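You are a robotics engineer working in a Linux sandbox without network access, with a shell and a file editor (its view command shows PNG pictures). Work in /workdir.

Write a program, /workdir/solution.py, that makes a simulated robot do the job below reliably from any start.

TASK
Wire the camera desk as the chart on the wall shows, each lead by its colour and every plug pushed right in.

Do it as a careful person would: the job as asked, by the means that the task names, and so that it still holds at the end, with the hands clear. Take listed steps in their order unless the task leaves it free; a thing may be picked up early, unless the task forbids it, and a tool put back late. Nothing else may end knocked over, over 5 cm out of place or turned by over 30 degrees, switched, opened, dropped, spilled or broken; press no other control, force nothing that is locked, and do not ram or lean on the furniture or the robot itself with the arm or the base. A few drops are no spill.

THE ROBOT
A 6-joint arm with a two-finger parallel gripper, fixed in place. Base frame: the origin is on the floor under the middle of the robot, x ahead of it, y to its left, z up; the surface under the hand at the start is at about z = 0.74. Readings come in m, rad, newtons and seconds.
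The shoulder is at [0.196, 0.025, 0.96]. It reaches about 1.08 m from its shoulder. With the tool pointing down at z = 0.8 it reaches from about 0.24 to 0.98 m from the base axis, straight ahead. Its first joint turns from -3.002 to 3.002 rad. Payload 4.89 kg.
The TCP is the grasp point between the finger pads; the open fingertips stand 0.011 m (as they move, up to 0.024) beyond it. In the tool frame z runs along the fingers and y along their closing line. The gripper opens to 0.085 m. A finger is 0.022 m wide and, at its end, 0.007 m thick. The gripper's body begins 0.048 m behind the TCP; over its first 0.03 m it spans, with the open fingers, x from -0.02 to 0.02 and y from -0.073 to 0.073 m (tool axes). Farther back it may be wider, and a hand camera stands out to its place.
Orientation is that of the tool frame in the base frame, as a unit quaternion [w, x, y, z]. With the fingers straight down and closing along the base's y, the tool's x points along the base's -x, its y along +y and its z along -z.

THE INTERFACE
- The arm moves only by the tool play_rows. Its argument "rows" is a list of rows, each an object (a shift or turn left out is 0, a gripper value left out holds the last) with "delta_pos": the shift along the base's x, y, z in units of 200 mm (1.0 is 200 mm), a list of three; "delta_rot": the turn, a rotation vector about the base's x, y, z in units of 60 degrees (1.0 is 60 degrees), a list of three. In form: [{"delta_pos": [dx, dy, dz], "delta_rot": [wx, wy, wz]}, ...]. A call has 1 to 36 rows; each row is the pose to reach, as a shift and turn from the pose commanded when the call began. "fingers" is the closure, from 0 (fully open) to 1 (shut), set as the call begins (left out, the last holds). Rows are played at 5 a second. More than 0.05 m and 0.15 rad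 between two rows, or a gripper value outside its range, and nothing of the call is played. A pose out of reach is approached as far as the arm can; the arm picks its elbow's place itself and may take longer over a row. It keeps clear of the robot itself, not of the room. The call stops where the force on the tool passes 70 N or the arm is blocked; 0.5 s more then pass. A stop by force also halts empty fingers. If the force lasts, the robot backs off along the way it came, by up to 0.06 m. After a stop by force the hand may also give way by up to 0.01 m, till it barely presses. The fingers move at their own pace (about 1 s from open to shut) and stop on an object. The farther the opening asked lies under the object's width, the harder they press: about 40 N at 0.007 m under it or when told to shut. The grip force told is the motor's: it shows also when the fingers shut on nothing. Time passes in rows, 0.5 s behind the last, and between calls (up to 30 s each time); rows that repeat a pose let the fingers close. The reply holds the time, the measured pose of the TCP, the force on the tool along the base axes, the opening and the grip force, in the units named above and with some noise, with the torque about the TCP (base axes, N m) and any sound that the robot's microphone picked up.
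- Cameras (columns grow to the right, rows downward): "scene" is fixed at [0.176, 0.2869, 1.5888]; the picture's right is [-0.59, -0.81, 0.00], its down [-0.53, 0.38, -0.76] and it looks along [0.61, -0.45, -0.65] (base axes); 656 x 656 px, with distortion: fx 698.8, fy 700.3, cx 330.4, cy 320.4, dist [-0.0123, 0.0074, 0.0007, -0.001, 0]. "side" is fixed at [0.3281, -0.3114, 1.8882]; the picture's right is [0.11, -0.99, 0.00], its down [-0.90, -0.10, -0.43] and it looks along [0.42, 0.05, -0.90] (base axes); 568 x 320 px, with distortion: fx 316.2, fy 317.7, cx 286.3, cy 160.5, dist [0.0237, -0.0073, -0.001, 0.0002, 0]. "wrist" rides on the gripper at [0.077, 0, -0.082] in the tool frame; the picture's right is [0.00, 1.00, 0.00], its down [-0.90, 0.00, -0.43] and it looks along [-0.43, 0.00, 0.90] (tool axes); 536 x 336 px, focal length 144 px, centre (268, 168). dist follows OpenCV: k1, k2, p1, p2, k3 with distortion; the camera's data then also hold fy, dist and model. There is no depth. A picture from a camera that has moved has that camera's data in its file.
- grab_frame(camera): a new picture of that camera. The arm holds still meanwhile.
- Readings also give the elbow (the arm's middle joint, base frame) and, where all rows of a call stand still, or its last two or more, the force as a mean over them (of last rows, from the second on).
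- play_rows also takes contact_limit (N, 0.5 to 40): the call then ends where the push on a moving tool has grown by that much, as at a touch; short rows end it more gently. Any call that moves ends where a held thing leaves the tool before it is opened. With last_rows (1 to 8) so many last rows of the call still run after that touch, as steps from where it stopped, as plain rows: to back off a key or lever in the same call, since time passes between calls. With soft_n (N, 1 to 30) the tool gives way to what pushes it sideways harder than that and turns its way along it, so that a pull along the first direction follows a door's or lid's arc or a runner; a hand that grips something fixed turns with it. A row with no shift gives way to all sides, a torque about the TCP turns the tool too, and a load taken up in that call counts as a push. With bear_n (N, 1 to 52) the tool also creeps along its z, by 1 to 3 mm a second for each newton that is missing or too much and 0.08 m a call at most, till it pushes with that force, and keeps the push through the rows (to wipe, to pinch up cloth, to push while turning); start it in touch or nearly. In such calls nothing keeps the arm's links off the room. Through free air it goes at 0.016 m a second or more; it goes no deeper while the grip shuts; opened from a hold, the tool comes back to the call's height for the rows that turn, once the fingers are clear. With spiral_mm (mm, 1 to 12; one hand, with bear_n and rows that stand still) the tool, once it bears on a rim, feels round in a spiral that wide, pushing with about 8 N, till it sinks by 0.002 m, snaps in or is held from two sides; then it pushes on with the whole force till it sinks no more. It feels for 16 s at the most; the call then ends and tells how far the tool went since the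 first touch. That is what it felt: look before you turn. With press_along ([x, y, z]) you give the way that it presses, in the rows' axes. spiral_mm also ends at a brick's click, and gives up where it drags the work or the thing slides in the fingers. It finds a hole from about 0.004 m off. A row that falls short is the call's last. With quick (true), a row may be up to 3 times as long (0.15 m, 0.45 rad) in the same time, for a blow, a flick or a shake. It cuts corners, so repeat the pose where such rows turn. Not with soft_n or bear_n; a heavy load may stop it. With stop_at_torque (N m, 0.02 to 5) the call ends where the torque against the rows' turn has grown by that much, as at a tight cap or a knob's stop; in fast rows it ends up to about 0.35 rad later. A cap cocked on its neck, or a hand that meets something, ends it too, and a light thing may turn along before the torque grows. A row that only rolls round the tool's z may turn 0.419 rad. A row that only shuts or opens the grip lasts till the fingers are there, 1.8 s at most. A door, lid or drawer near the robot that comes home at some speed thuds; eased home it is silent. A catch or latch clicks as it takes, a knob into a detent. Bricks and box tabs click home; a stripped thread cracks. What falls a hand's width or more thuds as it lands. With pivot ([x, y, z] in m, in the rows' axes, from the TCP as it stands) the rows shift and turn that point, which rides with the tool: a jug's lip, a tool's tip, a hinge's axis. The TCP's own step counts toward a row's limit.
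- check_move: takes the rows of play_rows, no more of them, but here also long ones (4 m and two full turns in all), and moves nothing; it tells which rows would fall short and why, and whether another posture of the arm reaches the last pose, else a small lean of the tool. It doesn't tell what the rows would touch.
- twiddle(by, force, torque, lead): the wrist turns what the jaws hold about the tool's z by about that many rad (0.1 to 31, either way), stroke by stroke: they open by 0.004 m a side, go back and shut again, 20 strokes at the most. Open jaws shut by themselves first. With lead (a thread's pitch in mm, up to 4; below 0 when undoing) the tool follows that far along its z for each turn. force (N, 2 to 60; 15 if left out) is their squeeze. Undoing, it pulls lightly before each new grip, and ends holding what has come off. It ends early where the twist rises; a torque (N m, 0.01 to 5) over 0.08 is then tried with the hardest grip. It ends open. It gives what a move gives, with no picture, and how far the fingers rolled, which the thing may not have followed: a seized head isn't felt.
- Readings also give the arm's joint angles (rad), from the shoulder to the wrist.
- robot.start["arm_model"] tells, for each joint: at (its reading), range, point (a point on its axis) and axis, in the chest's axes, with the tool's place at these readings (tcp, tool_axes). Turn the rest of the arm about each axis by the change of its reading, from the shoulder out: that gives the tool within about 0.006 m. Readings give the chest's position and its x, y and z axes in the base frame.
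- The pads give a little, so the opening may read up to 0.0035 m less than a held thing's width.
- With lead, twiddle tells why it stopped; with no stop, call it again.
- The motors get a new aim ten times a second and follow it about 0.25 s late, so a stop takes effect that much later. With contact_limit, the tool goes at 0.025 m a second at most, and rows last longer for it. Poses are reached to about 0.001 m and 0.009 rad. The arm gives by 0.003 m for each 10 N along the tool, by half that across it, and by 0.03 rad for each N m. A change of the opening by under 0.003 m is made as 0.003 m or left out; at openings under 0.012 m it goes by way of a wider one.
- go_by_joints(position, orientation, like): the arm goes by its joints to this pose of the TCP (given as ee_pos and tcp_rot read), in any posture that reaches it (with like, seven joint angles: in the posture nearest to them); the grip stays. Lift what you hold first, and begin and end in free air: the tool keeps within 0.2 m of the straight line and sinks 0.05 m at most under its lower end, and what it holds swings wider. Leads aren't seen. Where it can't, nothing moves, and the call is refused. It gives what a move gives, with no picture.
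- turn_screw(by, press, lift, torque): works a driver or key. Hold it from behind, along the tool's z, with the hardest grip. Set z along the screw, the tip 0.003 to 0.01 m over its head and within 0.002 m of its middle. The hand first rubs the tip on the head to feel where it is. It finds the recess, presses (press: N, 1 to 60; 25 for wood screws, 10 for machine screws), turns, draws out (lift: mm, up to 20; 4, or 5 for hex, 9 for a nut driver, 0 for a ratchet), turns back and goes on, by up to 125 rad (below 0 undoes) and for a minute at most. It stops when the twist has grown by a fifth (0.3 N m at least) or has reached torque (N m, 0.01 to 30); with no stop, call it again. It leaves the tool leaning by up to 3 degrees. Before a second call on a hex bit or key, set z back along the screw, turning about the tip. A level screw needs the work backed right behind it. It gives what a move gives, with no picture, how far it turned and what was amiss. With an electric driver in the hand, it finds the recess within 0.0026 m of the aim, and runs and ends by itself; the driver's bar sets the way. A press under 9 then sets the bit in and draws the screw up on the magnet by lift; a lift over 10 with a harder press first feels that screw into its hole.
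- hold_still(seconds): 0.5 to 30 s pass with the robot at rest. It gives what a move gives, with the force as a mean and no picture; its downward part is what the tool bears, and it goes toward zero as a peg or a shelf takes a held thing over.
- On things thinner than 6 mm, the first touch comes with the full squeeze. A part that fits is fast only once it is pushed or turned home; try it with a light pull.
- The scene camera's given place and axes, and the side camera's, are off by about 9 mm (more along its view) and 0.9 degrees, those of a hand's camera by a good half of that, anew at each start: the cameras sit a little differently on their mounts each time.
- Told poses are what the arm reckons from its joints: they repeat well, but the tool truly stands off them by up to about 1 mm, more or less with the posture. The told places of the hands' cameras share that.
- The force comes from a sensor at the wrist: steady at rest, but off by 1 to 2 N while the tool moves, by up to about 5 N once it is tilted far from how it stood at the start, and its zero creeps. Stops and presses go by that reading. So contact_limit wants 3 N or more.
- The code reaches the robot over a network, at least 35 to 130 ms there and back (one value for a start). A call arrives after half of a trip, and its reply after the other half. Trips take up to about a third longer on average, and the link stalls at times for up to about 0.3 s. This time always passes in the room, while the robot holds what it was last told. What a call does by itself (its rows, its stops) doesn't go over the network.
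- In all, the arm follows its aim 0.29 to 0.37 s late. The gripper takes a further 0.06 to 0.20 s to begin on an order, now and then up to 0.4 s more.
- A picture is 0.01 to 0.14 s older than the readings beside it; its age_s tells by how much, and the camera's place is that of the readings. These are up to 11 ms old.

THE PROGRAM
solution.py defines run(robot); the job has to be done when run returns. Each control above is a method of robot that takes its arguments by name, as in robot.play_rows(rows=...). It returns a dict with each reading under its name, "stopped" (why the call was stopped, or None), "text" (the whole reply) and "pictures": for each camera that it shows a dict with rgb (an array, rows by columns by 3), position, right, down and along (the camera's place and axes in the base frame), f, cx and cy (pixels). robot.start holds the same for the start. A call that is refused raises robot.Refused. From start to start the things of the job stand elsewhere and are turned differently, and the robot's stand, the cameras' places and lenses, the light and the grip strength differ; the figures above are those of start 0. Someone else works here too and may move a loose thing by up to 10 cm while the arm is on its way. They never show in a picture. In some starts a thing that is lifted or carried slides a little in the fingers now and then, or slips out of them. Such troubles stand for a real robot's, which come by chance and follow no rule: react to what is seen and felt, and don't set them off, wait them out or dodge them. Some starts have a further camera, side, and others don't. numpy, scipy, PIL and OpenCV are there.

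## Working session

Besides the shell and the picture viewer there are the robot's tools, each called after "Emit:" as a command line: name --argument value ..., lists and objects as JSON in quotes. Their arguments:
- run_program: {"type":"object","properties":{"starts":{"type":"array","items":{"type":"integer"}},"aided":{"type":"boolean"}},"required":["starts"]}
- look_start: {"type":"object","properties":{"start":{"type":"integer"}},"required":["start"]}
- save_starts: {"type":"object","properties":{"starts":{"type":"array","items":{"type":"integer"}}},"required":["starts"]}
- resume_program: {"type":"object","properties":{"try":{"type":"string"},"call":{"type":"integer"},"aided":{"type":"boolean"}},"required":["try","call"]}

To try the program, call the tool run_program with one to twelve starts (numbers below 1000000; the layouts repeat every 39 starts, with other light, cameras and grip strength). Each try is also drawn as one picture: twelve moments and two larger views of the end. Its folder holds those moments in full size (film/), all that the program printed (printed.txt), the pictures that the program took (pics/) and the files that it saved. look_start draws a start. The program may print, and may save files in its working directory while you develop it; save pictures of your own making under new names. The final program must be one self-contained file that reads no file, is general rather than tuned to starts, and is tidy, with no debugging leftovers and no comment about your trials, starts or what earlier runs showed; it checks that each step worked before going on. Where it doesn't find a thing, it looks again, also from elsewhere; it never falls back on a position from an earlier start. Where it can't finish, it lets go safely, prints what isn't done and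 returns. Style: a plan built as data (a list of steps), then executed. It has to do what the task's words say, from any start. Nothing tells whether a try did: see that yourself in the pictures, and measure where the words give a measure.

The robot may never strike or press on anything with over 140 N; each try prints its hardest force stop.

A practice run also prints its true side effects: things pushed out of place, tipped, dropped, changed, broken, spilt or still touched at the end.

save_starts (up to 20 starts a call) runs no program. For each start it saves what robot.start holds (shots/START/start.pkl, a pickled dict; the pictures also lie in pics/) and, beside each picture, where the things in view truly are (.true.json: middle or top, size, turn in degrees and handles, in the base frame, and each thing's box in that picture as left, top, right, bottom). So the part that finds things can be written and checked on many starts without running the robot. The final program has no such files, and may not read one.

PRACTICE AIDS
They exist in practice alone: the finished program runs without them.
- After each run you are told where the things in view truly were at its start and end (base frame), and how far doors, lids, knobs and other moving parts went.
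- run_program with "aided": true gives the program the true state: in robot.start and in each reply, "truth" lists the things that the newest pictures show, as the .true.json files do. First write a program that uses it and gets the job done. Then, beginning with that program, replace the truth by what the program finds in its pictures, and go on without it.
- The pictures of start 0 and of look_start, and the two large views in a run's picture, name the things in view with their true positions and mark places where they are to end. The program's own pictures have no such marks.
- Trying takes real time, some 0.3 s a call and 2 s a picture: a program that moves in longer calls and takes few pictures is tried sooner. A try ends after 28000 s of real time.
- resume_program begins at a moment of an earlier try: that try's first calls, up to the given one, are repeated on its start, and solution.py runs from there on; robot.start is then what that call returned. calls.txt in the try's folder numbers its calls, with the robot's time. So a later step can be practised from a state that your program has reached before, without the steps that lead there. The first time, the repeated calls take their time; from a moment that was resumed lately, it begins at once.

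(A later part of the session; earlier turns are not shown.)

View /workdir/dev/n0.png

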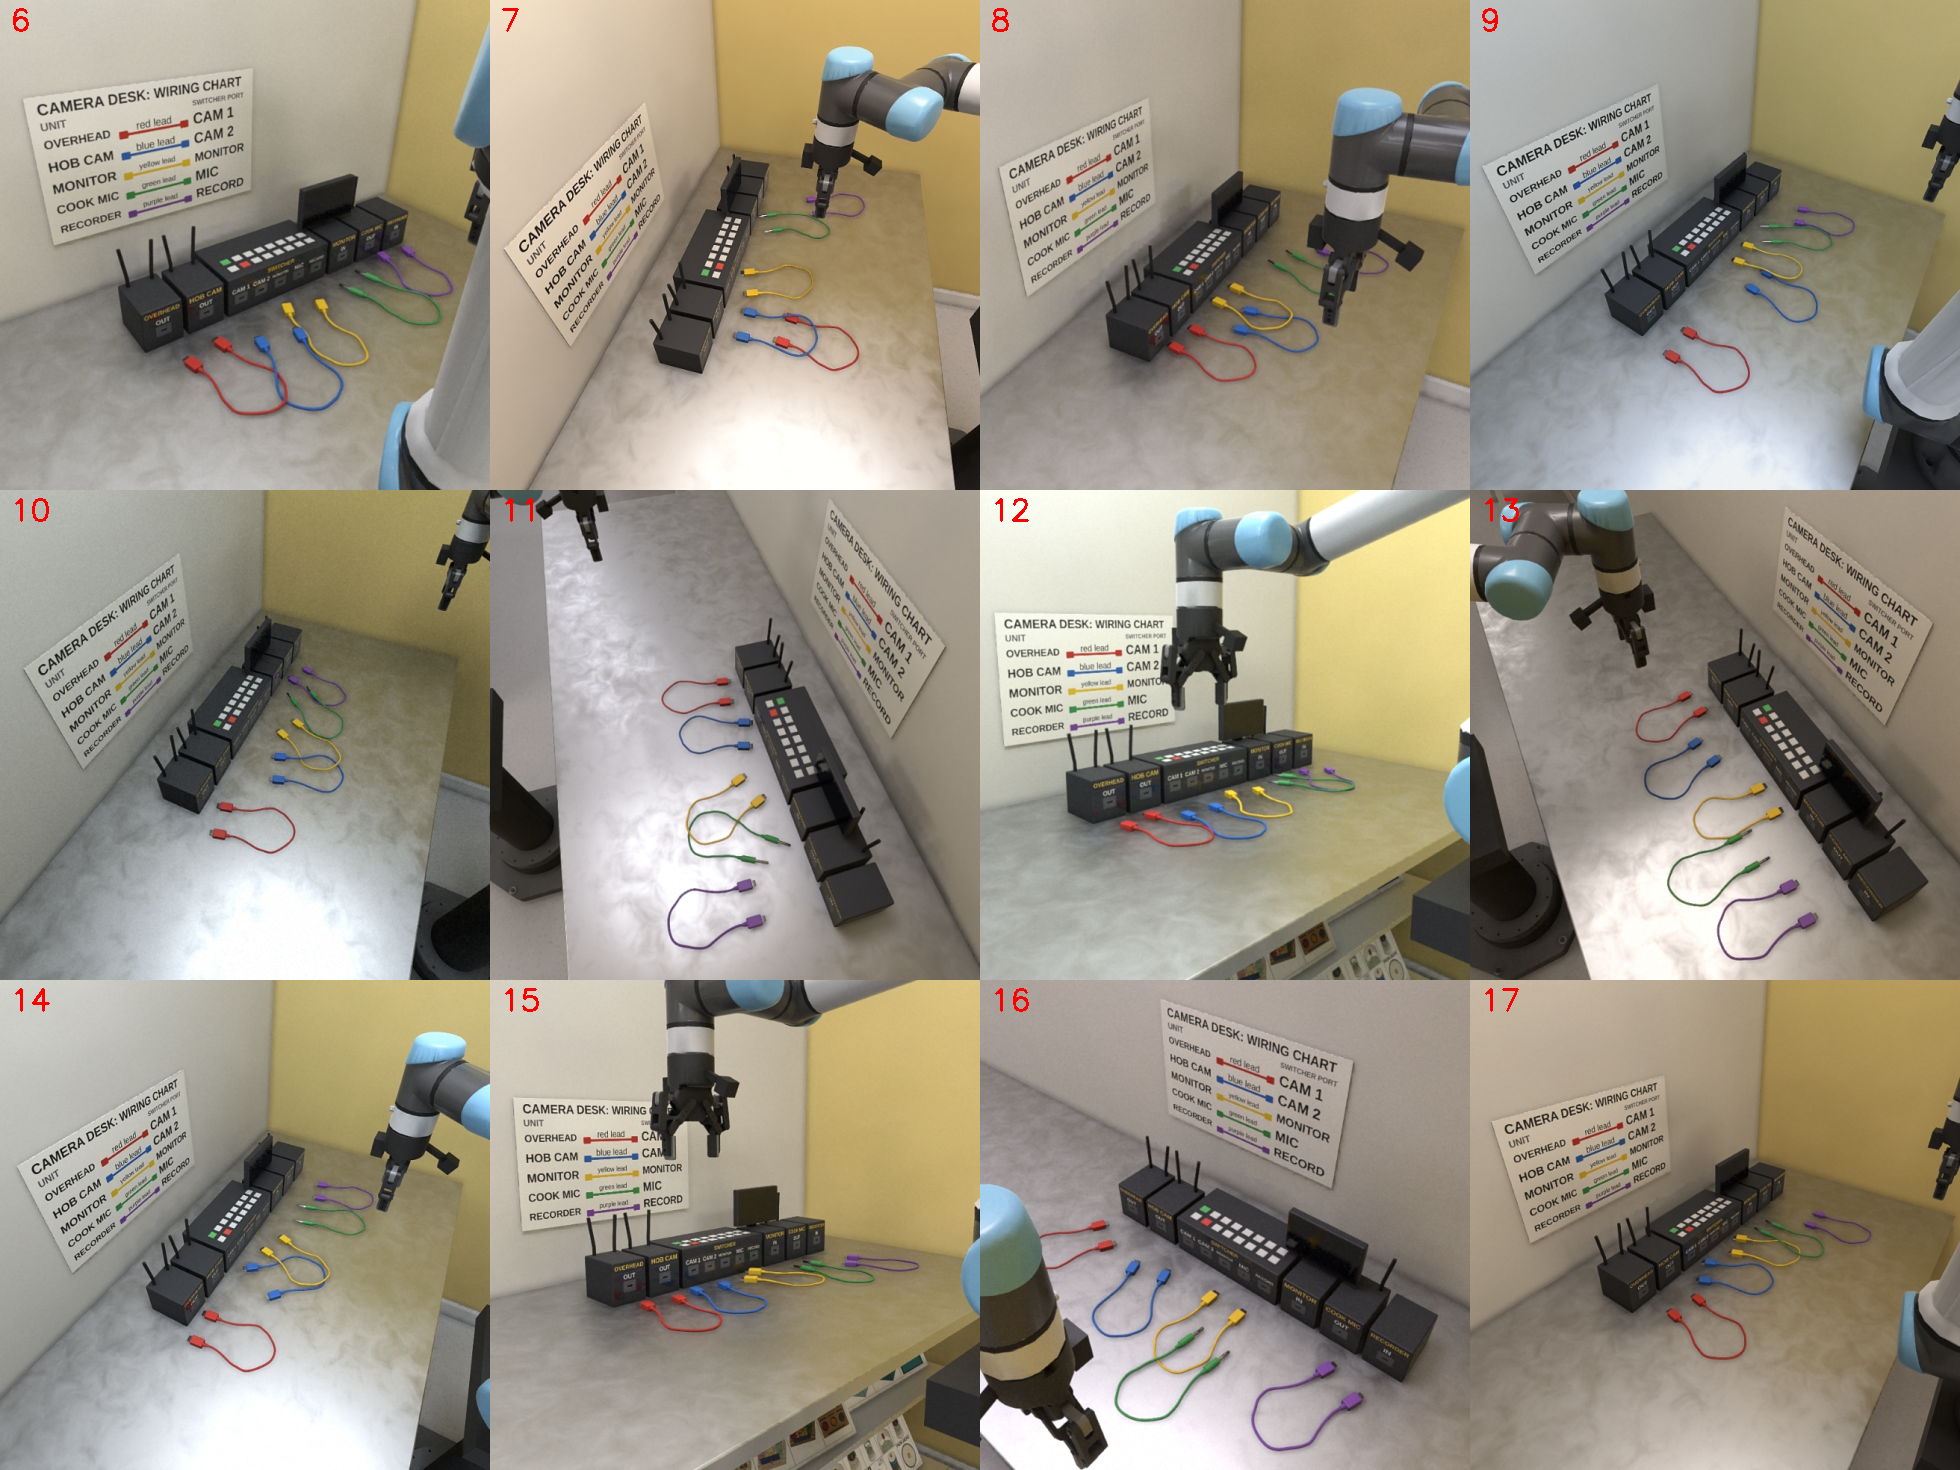

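View /workdir/dev/n1.png

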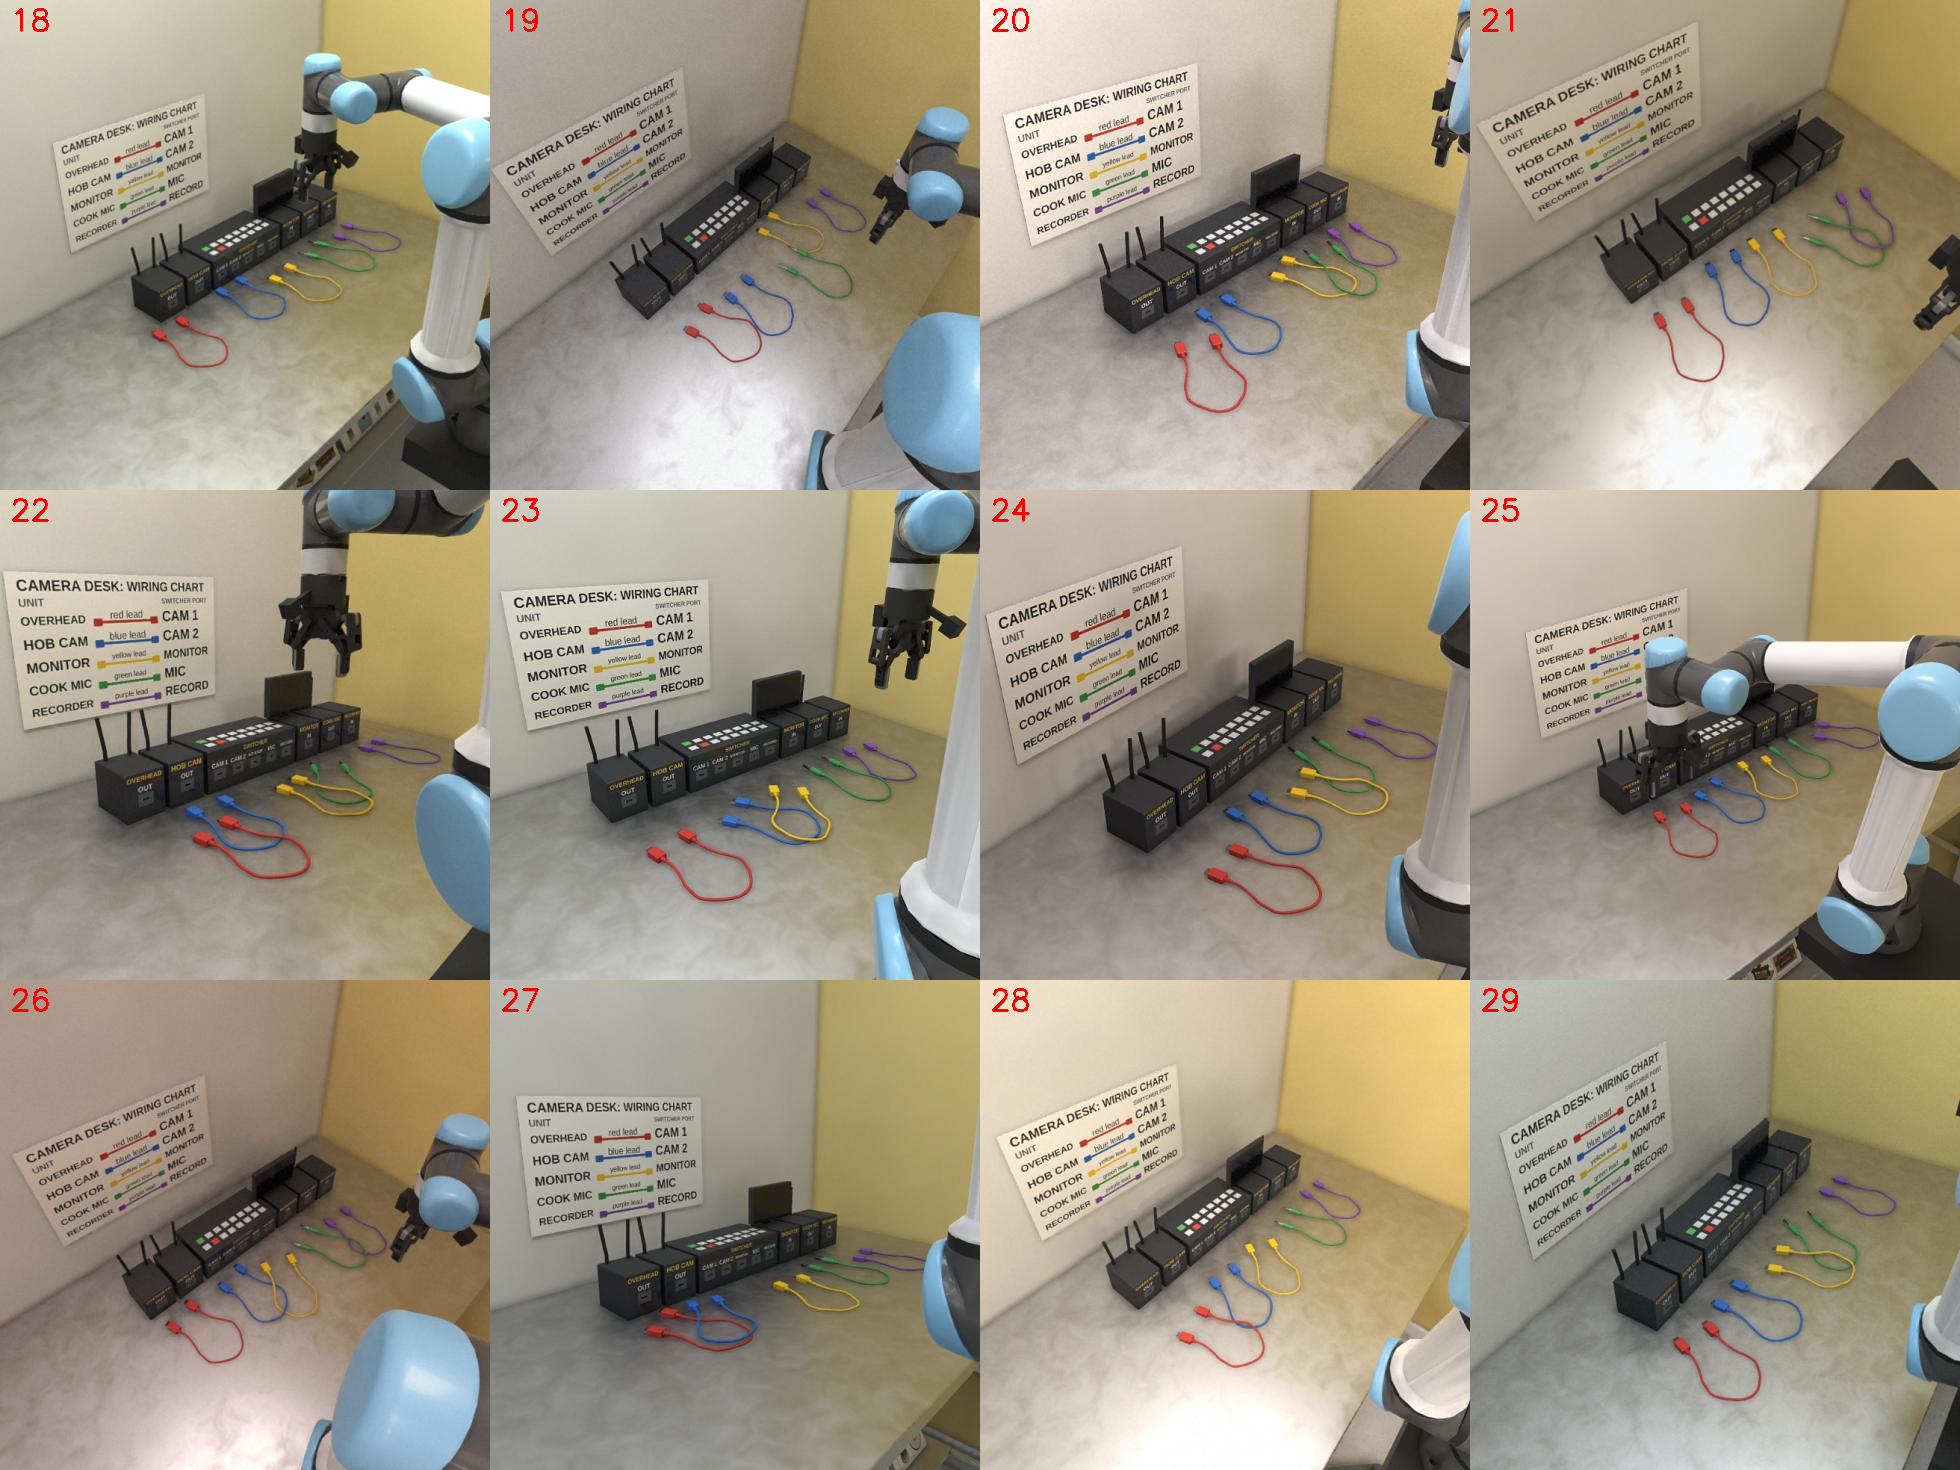

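View /workdir/dev/n2.png

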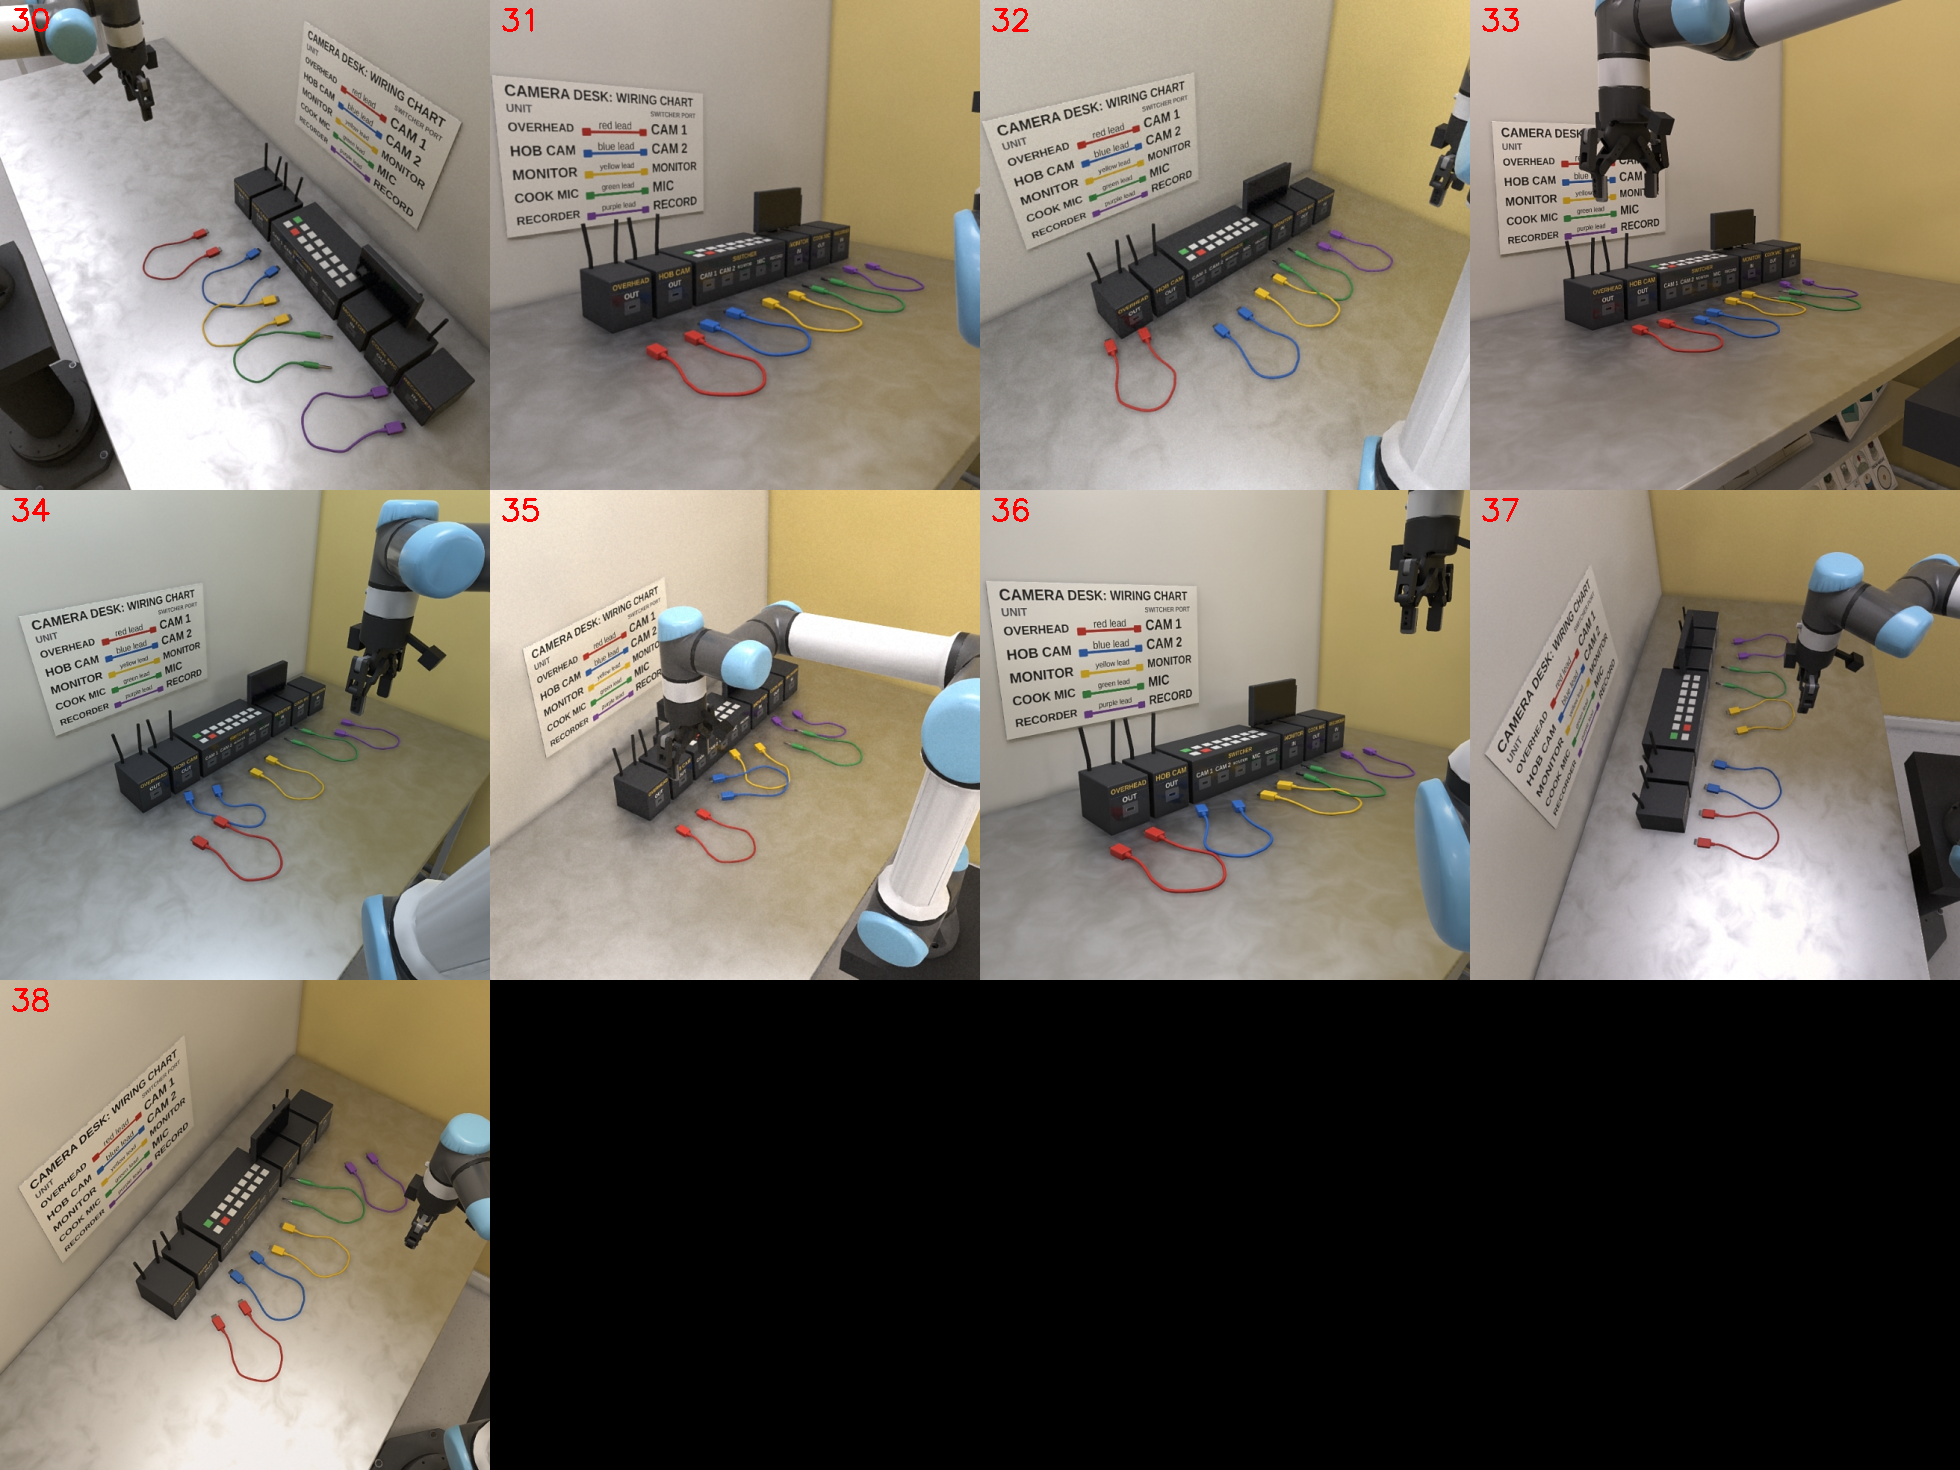

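```bash
cd /workdir; cat > dev/geo.py <<'E'
import numpy as np,cv2,pickle
def load(s): return pickle.load(open(f'/workdir/shots/{s}/start.pkl','rb'))
def Rof(p): 
    R=np.array([p['right'],p['down'],p['along']],float).T
    u,_,vt=np.linalg.svd(R); return u@vt
def K(p): return np.array([[p['f'],0,p['cx']],[0,p.get('fy',p['f']),p['cy']],[0,0,1.]])
def ray(p,uv):
    n=cv2.undistortPoints(np.array(uv,float).reshape(-1,1,2),K(p),np.array(p.get('dist',np.zeros(5)),float)).reshape(-1,2)
    return np.c_[n,np.ones(len(n))]@Rof(p).T
def onz(p,uv,z):
    r=ray(p,uv);c=np.array(p['position']);return c+r*((z-c[2])/r[:,2])[:,None]
def proj(p,X):
    X=(np.array(X,float).reshape(-1,3)-p['position'])@Rof(p)
    return cv2.projectPoints(X,np.zeros(3),np.zeros(3),K(p),np.array(p.get('dist',np.zeros(5)),float))[0].reshape(-1,2)
E
cd dev; python3 -c "
from geo import *
p=load(0)['pictures']['scene']
f=lambda a:np.array(a)/3+[140,170]
b=onz(p,f([[188,838],[326,770],[345,758],[479,692],[497,682],[875,490],[890,482],[1003,424],[1115,370],[1196,328]]),0.74);print(b.round(3))
for z in (0.80,0.81,0.82,0.83): print(z,onz(p,f([[165,720],[487,560],[888,372],[1222,213]]),z).round(3).tolist())
print(onz(p,f([[481,472],[560,482],[780,336],[816,362]]),0.815))
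"
```

```text
[[ 0.844  0.044  0.74 ]
 [ 0.841 -0.036  0.74 ]
 [ 0.843 -0.049  0.74 ]
 [ 0.84  -0.133  0.74 ]
 [ 0.84  -0.145  0.74 ]
 [ 0.836 -0.42   0.74 ]
 [ 0.836 -0.433  0.74 ]
 [ 0.835 -0.528  0.74 ]
 [ 0.831 -0.626  0.74 ]
 [ 0.83  -0.703  0.74 ]]
0.8 [[0.87, 0.035, 0.8], [0.871, -0.161, 0.8], [0.864, -0.449, 0.8], [0.859, -0.744, 0.8]]
0.81 [[0.861, 0.038, 0.81], [0.862, -0.155, 0.81], [0.855, -0.439, 0.81], [0.85, -0.731, 0.81]]
0.82 [[0.852, 0.042, 0.82], [0.853, -0.149, 0.82], [0.847, -0.43, 0.82], [0.842, -0.718, 0.82]]
0.83 [[0.844, 0.045, 0.83], [0.844, -0.144, 0.83], [0.838, -0.421, 0.83], [0.833, -0.705, 0.83]]
[[ 0.91830533 -0.189522    0.815     ]
 [ 0.88553728 -0.22035625  0.815     ]
 [ 0.91511311 -0.40544806  0.815     ]
 [ 0.8831963  -0.40641484  0.815     ]]
```

```bash
cd /workdir; cat > solution.py <<'E'
import numpy as np, pickle, time
from scipy.spatial.transform import Rotation as Rot
def quatR(q): return Rot.from_quat([q[1],q[2],q[3],q[0]]).as_matrix()
def toolR(yaw,tilt,roll=0):
    return Rot.from_euler('z',yaw,degrees=True).as_matrix()@Rot.from_euler('x',roll,degrees=True).as_matrix()@Rot.from_euler('y',-tilt,degrees=True).as_matrix()@np.diag([-1.,1,-1])
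def run(robot):
    st={'r':robot.start,'p':np.array(robot.start['ee_pos']),'R':quatR(robot.start['tcp_rot'])}
    log=[]
    def move(p,R,step=0.04,**kw):
        d=np.array(p)-st['p']; w=Rot.from_matrix(R@st['R'].T).as_rotvec()
        n=int(max(1,np.ceil(np.linalg.norm(d)/step),np.ceil(np.linalg.norm(w)/0.12)))
        rows=[{'delta_pos':list(d*(i/n)/0.2),'delta_rot':list(w*(i/n)/(np.pi/3))} for i in range(1,n+1)]
        t=time.time()
        r=robot.play_rows(rows=rows,**kw); st['r']=r; st['p']=np.array(p,float); st['R']=R
        print('move',np.round(p,4),round(time.time()-t,2),list(r.keys()),list(r['pictures'].keys()), 'roterr',Rot.from_matrix(quatR(r['tcp_rot'])@R.T).as_rotvec().round(4)); print(r['text'])
        return r
    def shot(c='wrist'):
        t=time.time()
        r=robot.grab_frame(camera=c); log.append(r); print('shot',len(log)-1,round(time.time()-t,2),list(r.keys())); 
        if len(log)<2: print(r['text'])
    move([0.62,-0.28,0.98],toolR(0,0)); shot()
    move([0.72,-0.28,0.88],toolR(0,25)); shot()
    move([0.78,-0.28,0.82],toolR(0,25)); shot(); shot('scene')
    move([0.80,-0.28,0.79],toolR(0,25)); shot()
    move([0.80,-0.28,0.79],toolR(0,25),fingers=0.75); shot()
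    move([0.80,-0.28,0.79],toolR(0,25),fingers=1.0); shot()
    move([0.80,-0.28,0.82],toolR(0,45),fingers=0.0); shot()
    move([0.80,-0.34,0.82],toolR(0,45)); shot()
    move([0.80,-0.09,0.82],toolR(0,45)); shot()
    move([0.80,0.0,0.82],toolR(0,45)); shot();shot('scene')
    move([0.80,-0.48,0.82],toolR(0,45)); shot()
    move([0.80,-0.58,0.82],toolR(0,45)); shot()
    move([0.80,-0.66,0.82],toolR(0,45)); shot()
    move([0.737,-0.133,0.85],toolR(0,25)); shot()
    move([0.737,-0.133,0.78],toolR(0,25)); shot()
    move([0.737,-0.133,0.85],toolR(0,25));
    move([0.70,0.028,0.80],toolR(0,0)); shot()
    move([0.70,0.028,0.85],toolR(0,0)); 
    move([0.77,0.028,0.80],toolR(0,0)); shot()
    move([0.77,0.028,0.87],toolR(0,0)); 
    pickle.dump(log,open('log.pkl','wb'))
E
```

```text
(no output)
```

Emit:
run_program --starts '[0]' --aided true

```text
start 0: the program ran to its end; ended at 35 s after 39 calls; force stops 0; side effects: none; picture: runs/003_start0/film.png
truly, at the start (base frame, m): red lead middle [0.597, -0.014, 0.743]; red plug middle [0.705, 0.028, 0.747], turned -88.0 degrees; red plug middle [0.708, -0.047, 0.747], turned -88.0 degrees; blue lead middle [0.627, -0.17, 0.743]; blue plug middle [0.737, -0.133, 0.747], turned -90.0 degrees; blue plug middle [0.736, -0.208, 0.747], turned -90.0 degrees; yellow lead middle [0.616, -0.328, 0.743]; yellow plug middle [0.717, -0.27, 0.747], turned -79.0 degrees; yellow plug middle [0.731, -0.343, 0.747], turned -79.0 degrees; green lead middle [0.665, -0.377, 0.748]; green plug middle [0.788, -0.41, 0.747], turned -123.0 degrees; green plug middle [0.748, -0.473, 0.747], turned -123.0 degrees; purple lead middle [0.67, -0.574, 0.743]; purple plug middle [0.781, -0.539, 0.747], turned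 -91.0 degrees; purple plug middle [0.779, -0.614, 0.747], turned -91.0 degrees
truly, at the end (base frame, m): red lead middle [0.597, -0.014, 0.743]; red plug middle [0.705, 0.028, 0.747], turned -88.0 degrees; red plug middle [0.708, -0.047, 0.747], turned -88.0 degrees; blue lead middle [0.627, -0.17, 0.743]; blue plug middle [0.737, -0.133, 0.747], turned -90.0 degrees; blue plug middle [0.736, -0.208, 0.747], turned -90.0 degrees; yellow lead middle [0.616, -0.328, 0.743]; yellow plug middle [0.717, -0.27, 0.747], turned -79.0 degrees; yellow plug middle [0.731, -0.343, 0.747], turned -79.0 degrees; green lead middle [0.665, -0.377, 0.748]; green plug middle [0.788, -0.41, 0.747], turned -123.0 degrees; green plug middle [0.748, -0.473, 0.747], turned -123.0 degrees; purple lead middle [0.67, -0.574, 0.743]; purple plug middle [0.781, -0.539, 0.747], turned -91.0 degrees; purple plug middle [0.779, -0.614, 0.747], turned -91.0 degrees
turn about the tool's z of: [3.142, -2.793]
chest position: [-0.0001, -0.0001, 0.9601]
chest axes: [[1.0, 0.0001, 0.0], [-0.0001, 1.0, 0.0], [0.0, 0.0, 1.0]]
shot 17 0.34 ['stopped', 'text', 'taken', 'truth', 'pictures']
move [0.7   0.028 0.85 ] 0.24 ['stopped', 'text', 'clock', 'ee_pos', 'tcp_rot', 'ft_force', 'wrist_torque', 'finger_gap', 'finger_force', 'joint angles', 'elbow', "joints allow a turn about the tool's z of", 'chest position', 'chest axes', 'truth', 'pictures'] [] roterr [-0.002 -0.002  0.004]
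clock: 32.0
ee_pos: [0.6996, 0.0277, 0.8503]
tcp_rot: [0.001, -0.002, 1.0, -0.001]
ft_force: [-0.1, -0.1, -0.1]
wrist_torque: [0.01, -0.03, -0.01]
finger_gap: 0.0852
finger_force: 0.0
joint angles: [-0.168, 0.524, 0.0, 1.693, 2.218, 1.573, -0.169]
elbow: [0.271, -0.0281, 1.328]
joints allow a turn about the tool's z of: [3.142, -2.793]
chest position: [-0.0001, -0.0001, 0.9601]
chest axes: [[1.0, 0.0, 0.0], [0.0, 1.0, 0.0], [0.0, 0.0, 1.0]]
move [0.77  0.028 0.8  ] 0.27 ['stopped', 'text', 'clock', 'ee_pos', 'tcp_rot', 'ft_force', 'wrist_torque', 'finger_gap', 'finger_force', 'joint angles', 'elbow', "joints allow a turn about the tool's z of", 'chest position', 'chest axes', 'truth', 'pictures'] [] roterr [-0.002  0.002  0.004]
clock: 33.4
ee_pos: [0.7699, 0.028, 0.8]
tcp_rot: [-0.001, -0.002, 1.0, -0.001]
ft_force: [-0.6, -0.5, -0.1]
wrist_torque: [0.05, -0.09, 0.01]
finger_gap: 0.0852
finger_force: 0.1
joint angles: [-0.15, 0.731, 0.0, 1.48, 2.211, 1.573, -0.152]
elbow: [0.3419, -0.0348, 1.2761]
joints allow a turn about the tool's z of: [3.142, -2.793]
chest position: [0.0, -0.0001, 0.9601]
chest axes: [[1.0, 0.0, -0.0001], [0.0, 1.0, 0.0], [0.0001, 0.0, 1.0]]
shot 18 0.29 ['stopped', 'text', 'taken', 'truth', 'pictures']
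move [0.77  0.028 0.87 ] 0.24 ['stopped', 'text', 'clock', 'ee_pos', 'tcp_rot', 'ft_force', 'wrist_torque', 'finger_gap', 'finger_force', 'joint angles', 'elbow', "joints allow a turn about the tool's z of", 'chest position', 'chest axes', 'truth', 'pictures'] [] roterr [-0.002 -0.002  0.004]
clock: 34.6
ee_pos: [0.7695, 0.0279, 0.8697]
tcp_rot: [0.001, -0.002, 1.0, -0.001]
ft_force: [-0.2, -0.4, -0.5]
wrist_torque: [0.04, -0.04, -0.03]
finger_gap: 0.0852
finger_force: 0.0
joint angles: [-0.15, 0.641, 0.0, 1.435, 2.077, 1.573, -0.154]
elbow: [0.312, -0.0309, 1.3012]
joints allow a turn about the tool's z of: [3.142, -2.793]
chest position: [-0.0001, -0.0001, 0.9601]
chest axes: [[1.0, 0.0, 0.0], [0.0, 1.0, 0.0], [0.0, 0.0, 1.0]]
```

```bash
cd /workdir; ls runs/003_start0 runs/003_start0/pics; grep -E "^move|^ee_pos|^finger_gap|^clock" runs/003_start0/printed.txt | sed -E "s/\['stopped.*\] \[/[/" | head -50; sed -n 14,22p runs/003_start0/printed.txt; head -5 runs/003_start0/calls.txt; python3 -c "
import pickle,cv2,numpy as np
L=pickle.load(open('runs/003_start0/log.pkl','rb'))
print(L[0]['taken'],{k:v for k,v in L[0]['pictures']['wrist'].items() if k!='rgb'})
W=[(i,list(l['pictures'].values())[0]['rgb'][:,:,::-1]) for i,l in enumerate(L) if 'wrist' in l['pictures']]
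ims=[]
for i,im in W:
    im=cv2.resize(im[::-1,::-1],None,fx=1.8,fy=1.8,interpolation=cv2.INTER_CUBIC); cv2.putText(im,str(i),(10,30),0,1,(0,0,255),2); ims.append(im)
cv2.imwrite('dev/a.png',np.vstack([np.hstack(ims[i:i+2]) for i in (0,2,4)]))
cv2.imwrite('dev/b.png',np.vstack([np.hstack(ims[i:i+2]) for i in (6,8,10)]))
cv2.imwrite('dev/c.png',np.vstack([np.hstack(ims[i:i+2]) for i in (13,15)]))
"
```

```text
runs/003_start0:
calls.txt
film
film.png
log.pkl
pics
printed.txt
solution.py

runs/003_start0/pics:
000_scene.json
000_scene.png
000_side.json
000_side.png
000_wrist.json
000_wrist.png
002_wrist.json
002_wrist.png
004_wrist.json
004_wrist.png
007_wrist.json
007_wrist.png
008_scene.json
008_scene.png
010_wrist.json
010_wrist.png
012_wrist.json
012_wrist.png
014_wrist.json
014_wrist.png
017_wrist.json
017_wrist.png
019_wrist.json
019_wrist.png
021_wrist.json
021_wrist.png
023_wrist.json
023_wrist.png
024_scene.json
024_scene.png
026_wrist.json
026_wrist.png
028_wrist.json
028_wrist.png
031_wrist.json
031_wrist.png
033_wrist.json
033_wrist.png
035_wrist.json
035_wrist.png
039_wrist.json
039_wrist.png
042_wrist.json
042_wrist.png
move [ 0.62 -0.28  0.98] 0.62 [] roterr [-0.002  0.004  0.   ]
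clock: 2.7
ee_pos: [0.6199, -0.28, 0.9798]
finger_gap: 0.0852
move [ 0.72 -0.28  0.88] 0.33 [] roterr [-0.0039  0.0031 -0.0009]
clock: 4.3
ee_pos: [0.7195, -0.2798, 0.8804]
finger_gap: 0.0852
move [ 0.78 -0.28  0.82] 0.3 [] roterr [-0.0039  0.0031 -0.0009]
clock: 5.9
ee_pos: [0.7797, -0.2799, 0.8204]
finger_gap: 0.0852
move [ 0.8  -0.28  0.79] 0.21 [] roterr [-0.0035  0.0031 -0.0028]
clock: 7.0
ee_pos: [0.7998, -0.2799, 0.7902]
finger_gap: 0.0852
move [ 0.8  -0.28  0.79] 0.35 [] roterr [-0.0035  0.0007 -0.0028]
clock: 9.0
ee_pos: [0.7999, -0.2798, 0.7901]
finger_gap: 0.0216
move [ 0.8  -0.28  0.79] 0.3 [] roterr [-0.0035  0.0007 -0.0028]
clock: 10.4
ee_pos: [0.7999, -0.2798, 0.7901]
finger_gap: 0.0
move [ 0.8  -0.28  0.82] 0.35 [] roterr [ 0.     -0.0005  0.    ]
clock: 12.0
ee_pos: [0.7996, -0.28, 0.8203]
finger_gap: 0.0852
move [ 0.8  -0.34  0.82] 0.25 [] roterr [ 0.0011 -0.0005  0.0026]
clock: 13.2
ee_pos: [0.8, -0.3398, 0.8204]
finger_gap: 0.0852
move [ 0.8  -0.09  0.82] 0.44 [] roterr [-0.0018 -0.0005 -0.0008]
clock: 15.3
ee_pos: [0.7999, -0.0908, 0.8201]
finger_gap: 0.0852
move [0.8  0.   0.82] 0.29 [] roterr [-0.0018 -0.0005 -0.0008]
clock: 16.8
ee_pos: [0.7994, -0.0002, 0.8199]
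finger_gap: 0.0852
move [ 0.8  -0.48  0.82] 0.65 [] roterr [ 0.0018 -0.0005  0.0008]
clock: 20.0
ee_pos: [0.7998, -0.4799, 0.8202]
finger_gap: 0.0852
move [ 0.8  -0.58  0.82] 0.29 [] roterr [ 0.0018 -0.0005  0.0008]
clock: 21.4
ee_pos: [0.7996, -0.5798, 0.8201]
finger_gap: 0.0852
move [ 0.8  -0.66  0.82] 0.32 [] roterr [ 0.0018 -0.0005  0.0008]
clock: 23.1
shot 0 0.34 ['stopped', 'text', 'taken', 'truth', 'pictures']
taken
move [ 0.72 -0.28  0.88] 0.33 ['stopped', 'text', 'clock', 'ee_pos', 'tcp_rot', 'ft_force', 'wrist_torque', 'finger_gap', 'finger_force', 'joint angles', 'elbow', "joints allow a turn about the tool's z of", 'chest position', 'chest axes', 'truth', 'pictures'] [] roterr [-0.0039  0.0031 -0.0009]
clock: 4.3
ee_pos: [0.7195, -0.2798, 0.8804]
tcp_rot: [0.215, 0.0, 0.977, -0.002]
ft_force: [-0.6, -0.1, 0.1]
wrist_torque: [0.0, -0.09, 0.01]
finger_gap: 0.0852
1 2.7 s play_rows
2 2.8 s grab_frame
3 4.3 s play_rows
4 4.4 s grab_frame
5 5.9 s play_rows
 {'position': array([ 0.5433, -0.2797,  1.0618]), 'right': array([ 1.8e-03,  1.0e+00, -4.0e-04]), 'down': array([ 0.9039, -0.0014,  0.4277]), 'along': array([ 0.4277, -0.0011, -0.9039]), 'f': 144.1, 'cx': 268.0, 'cy': 168.0, 'age_s': 0.031}
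```

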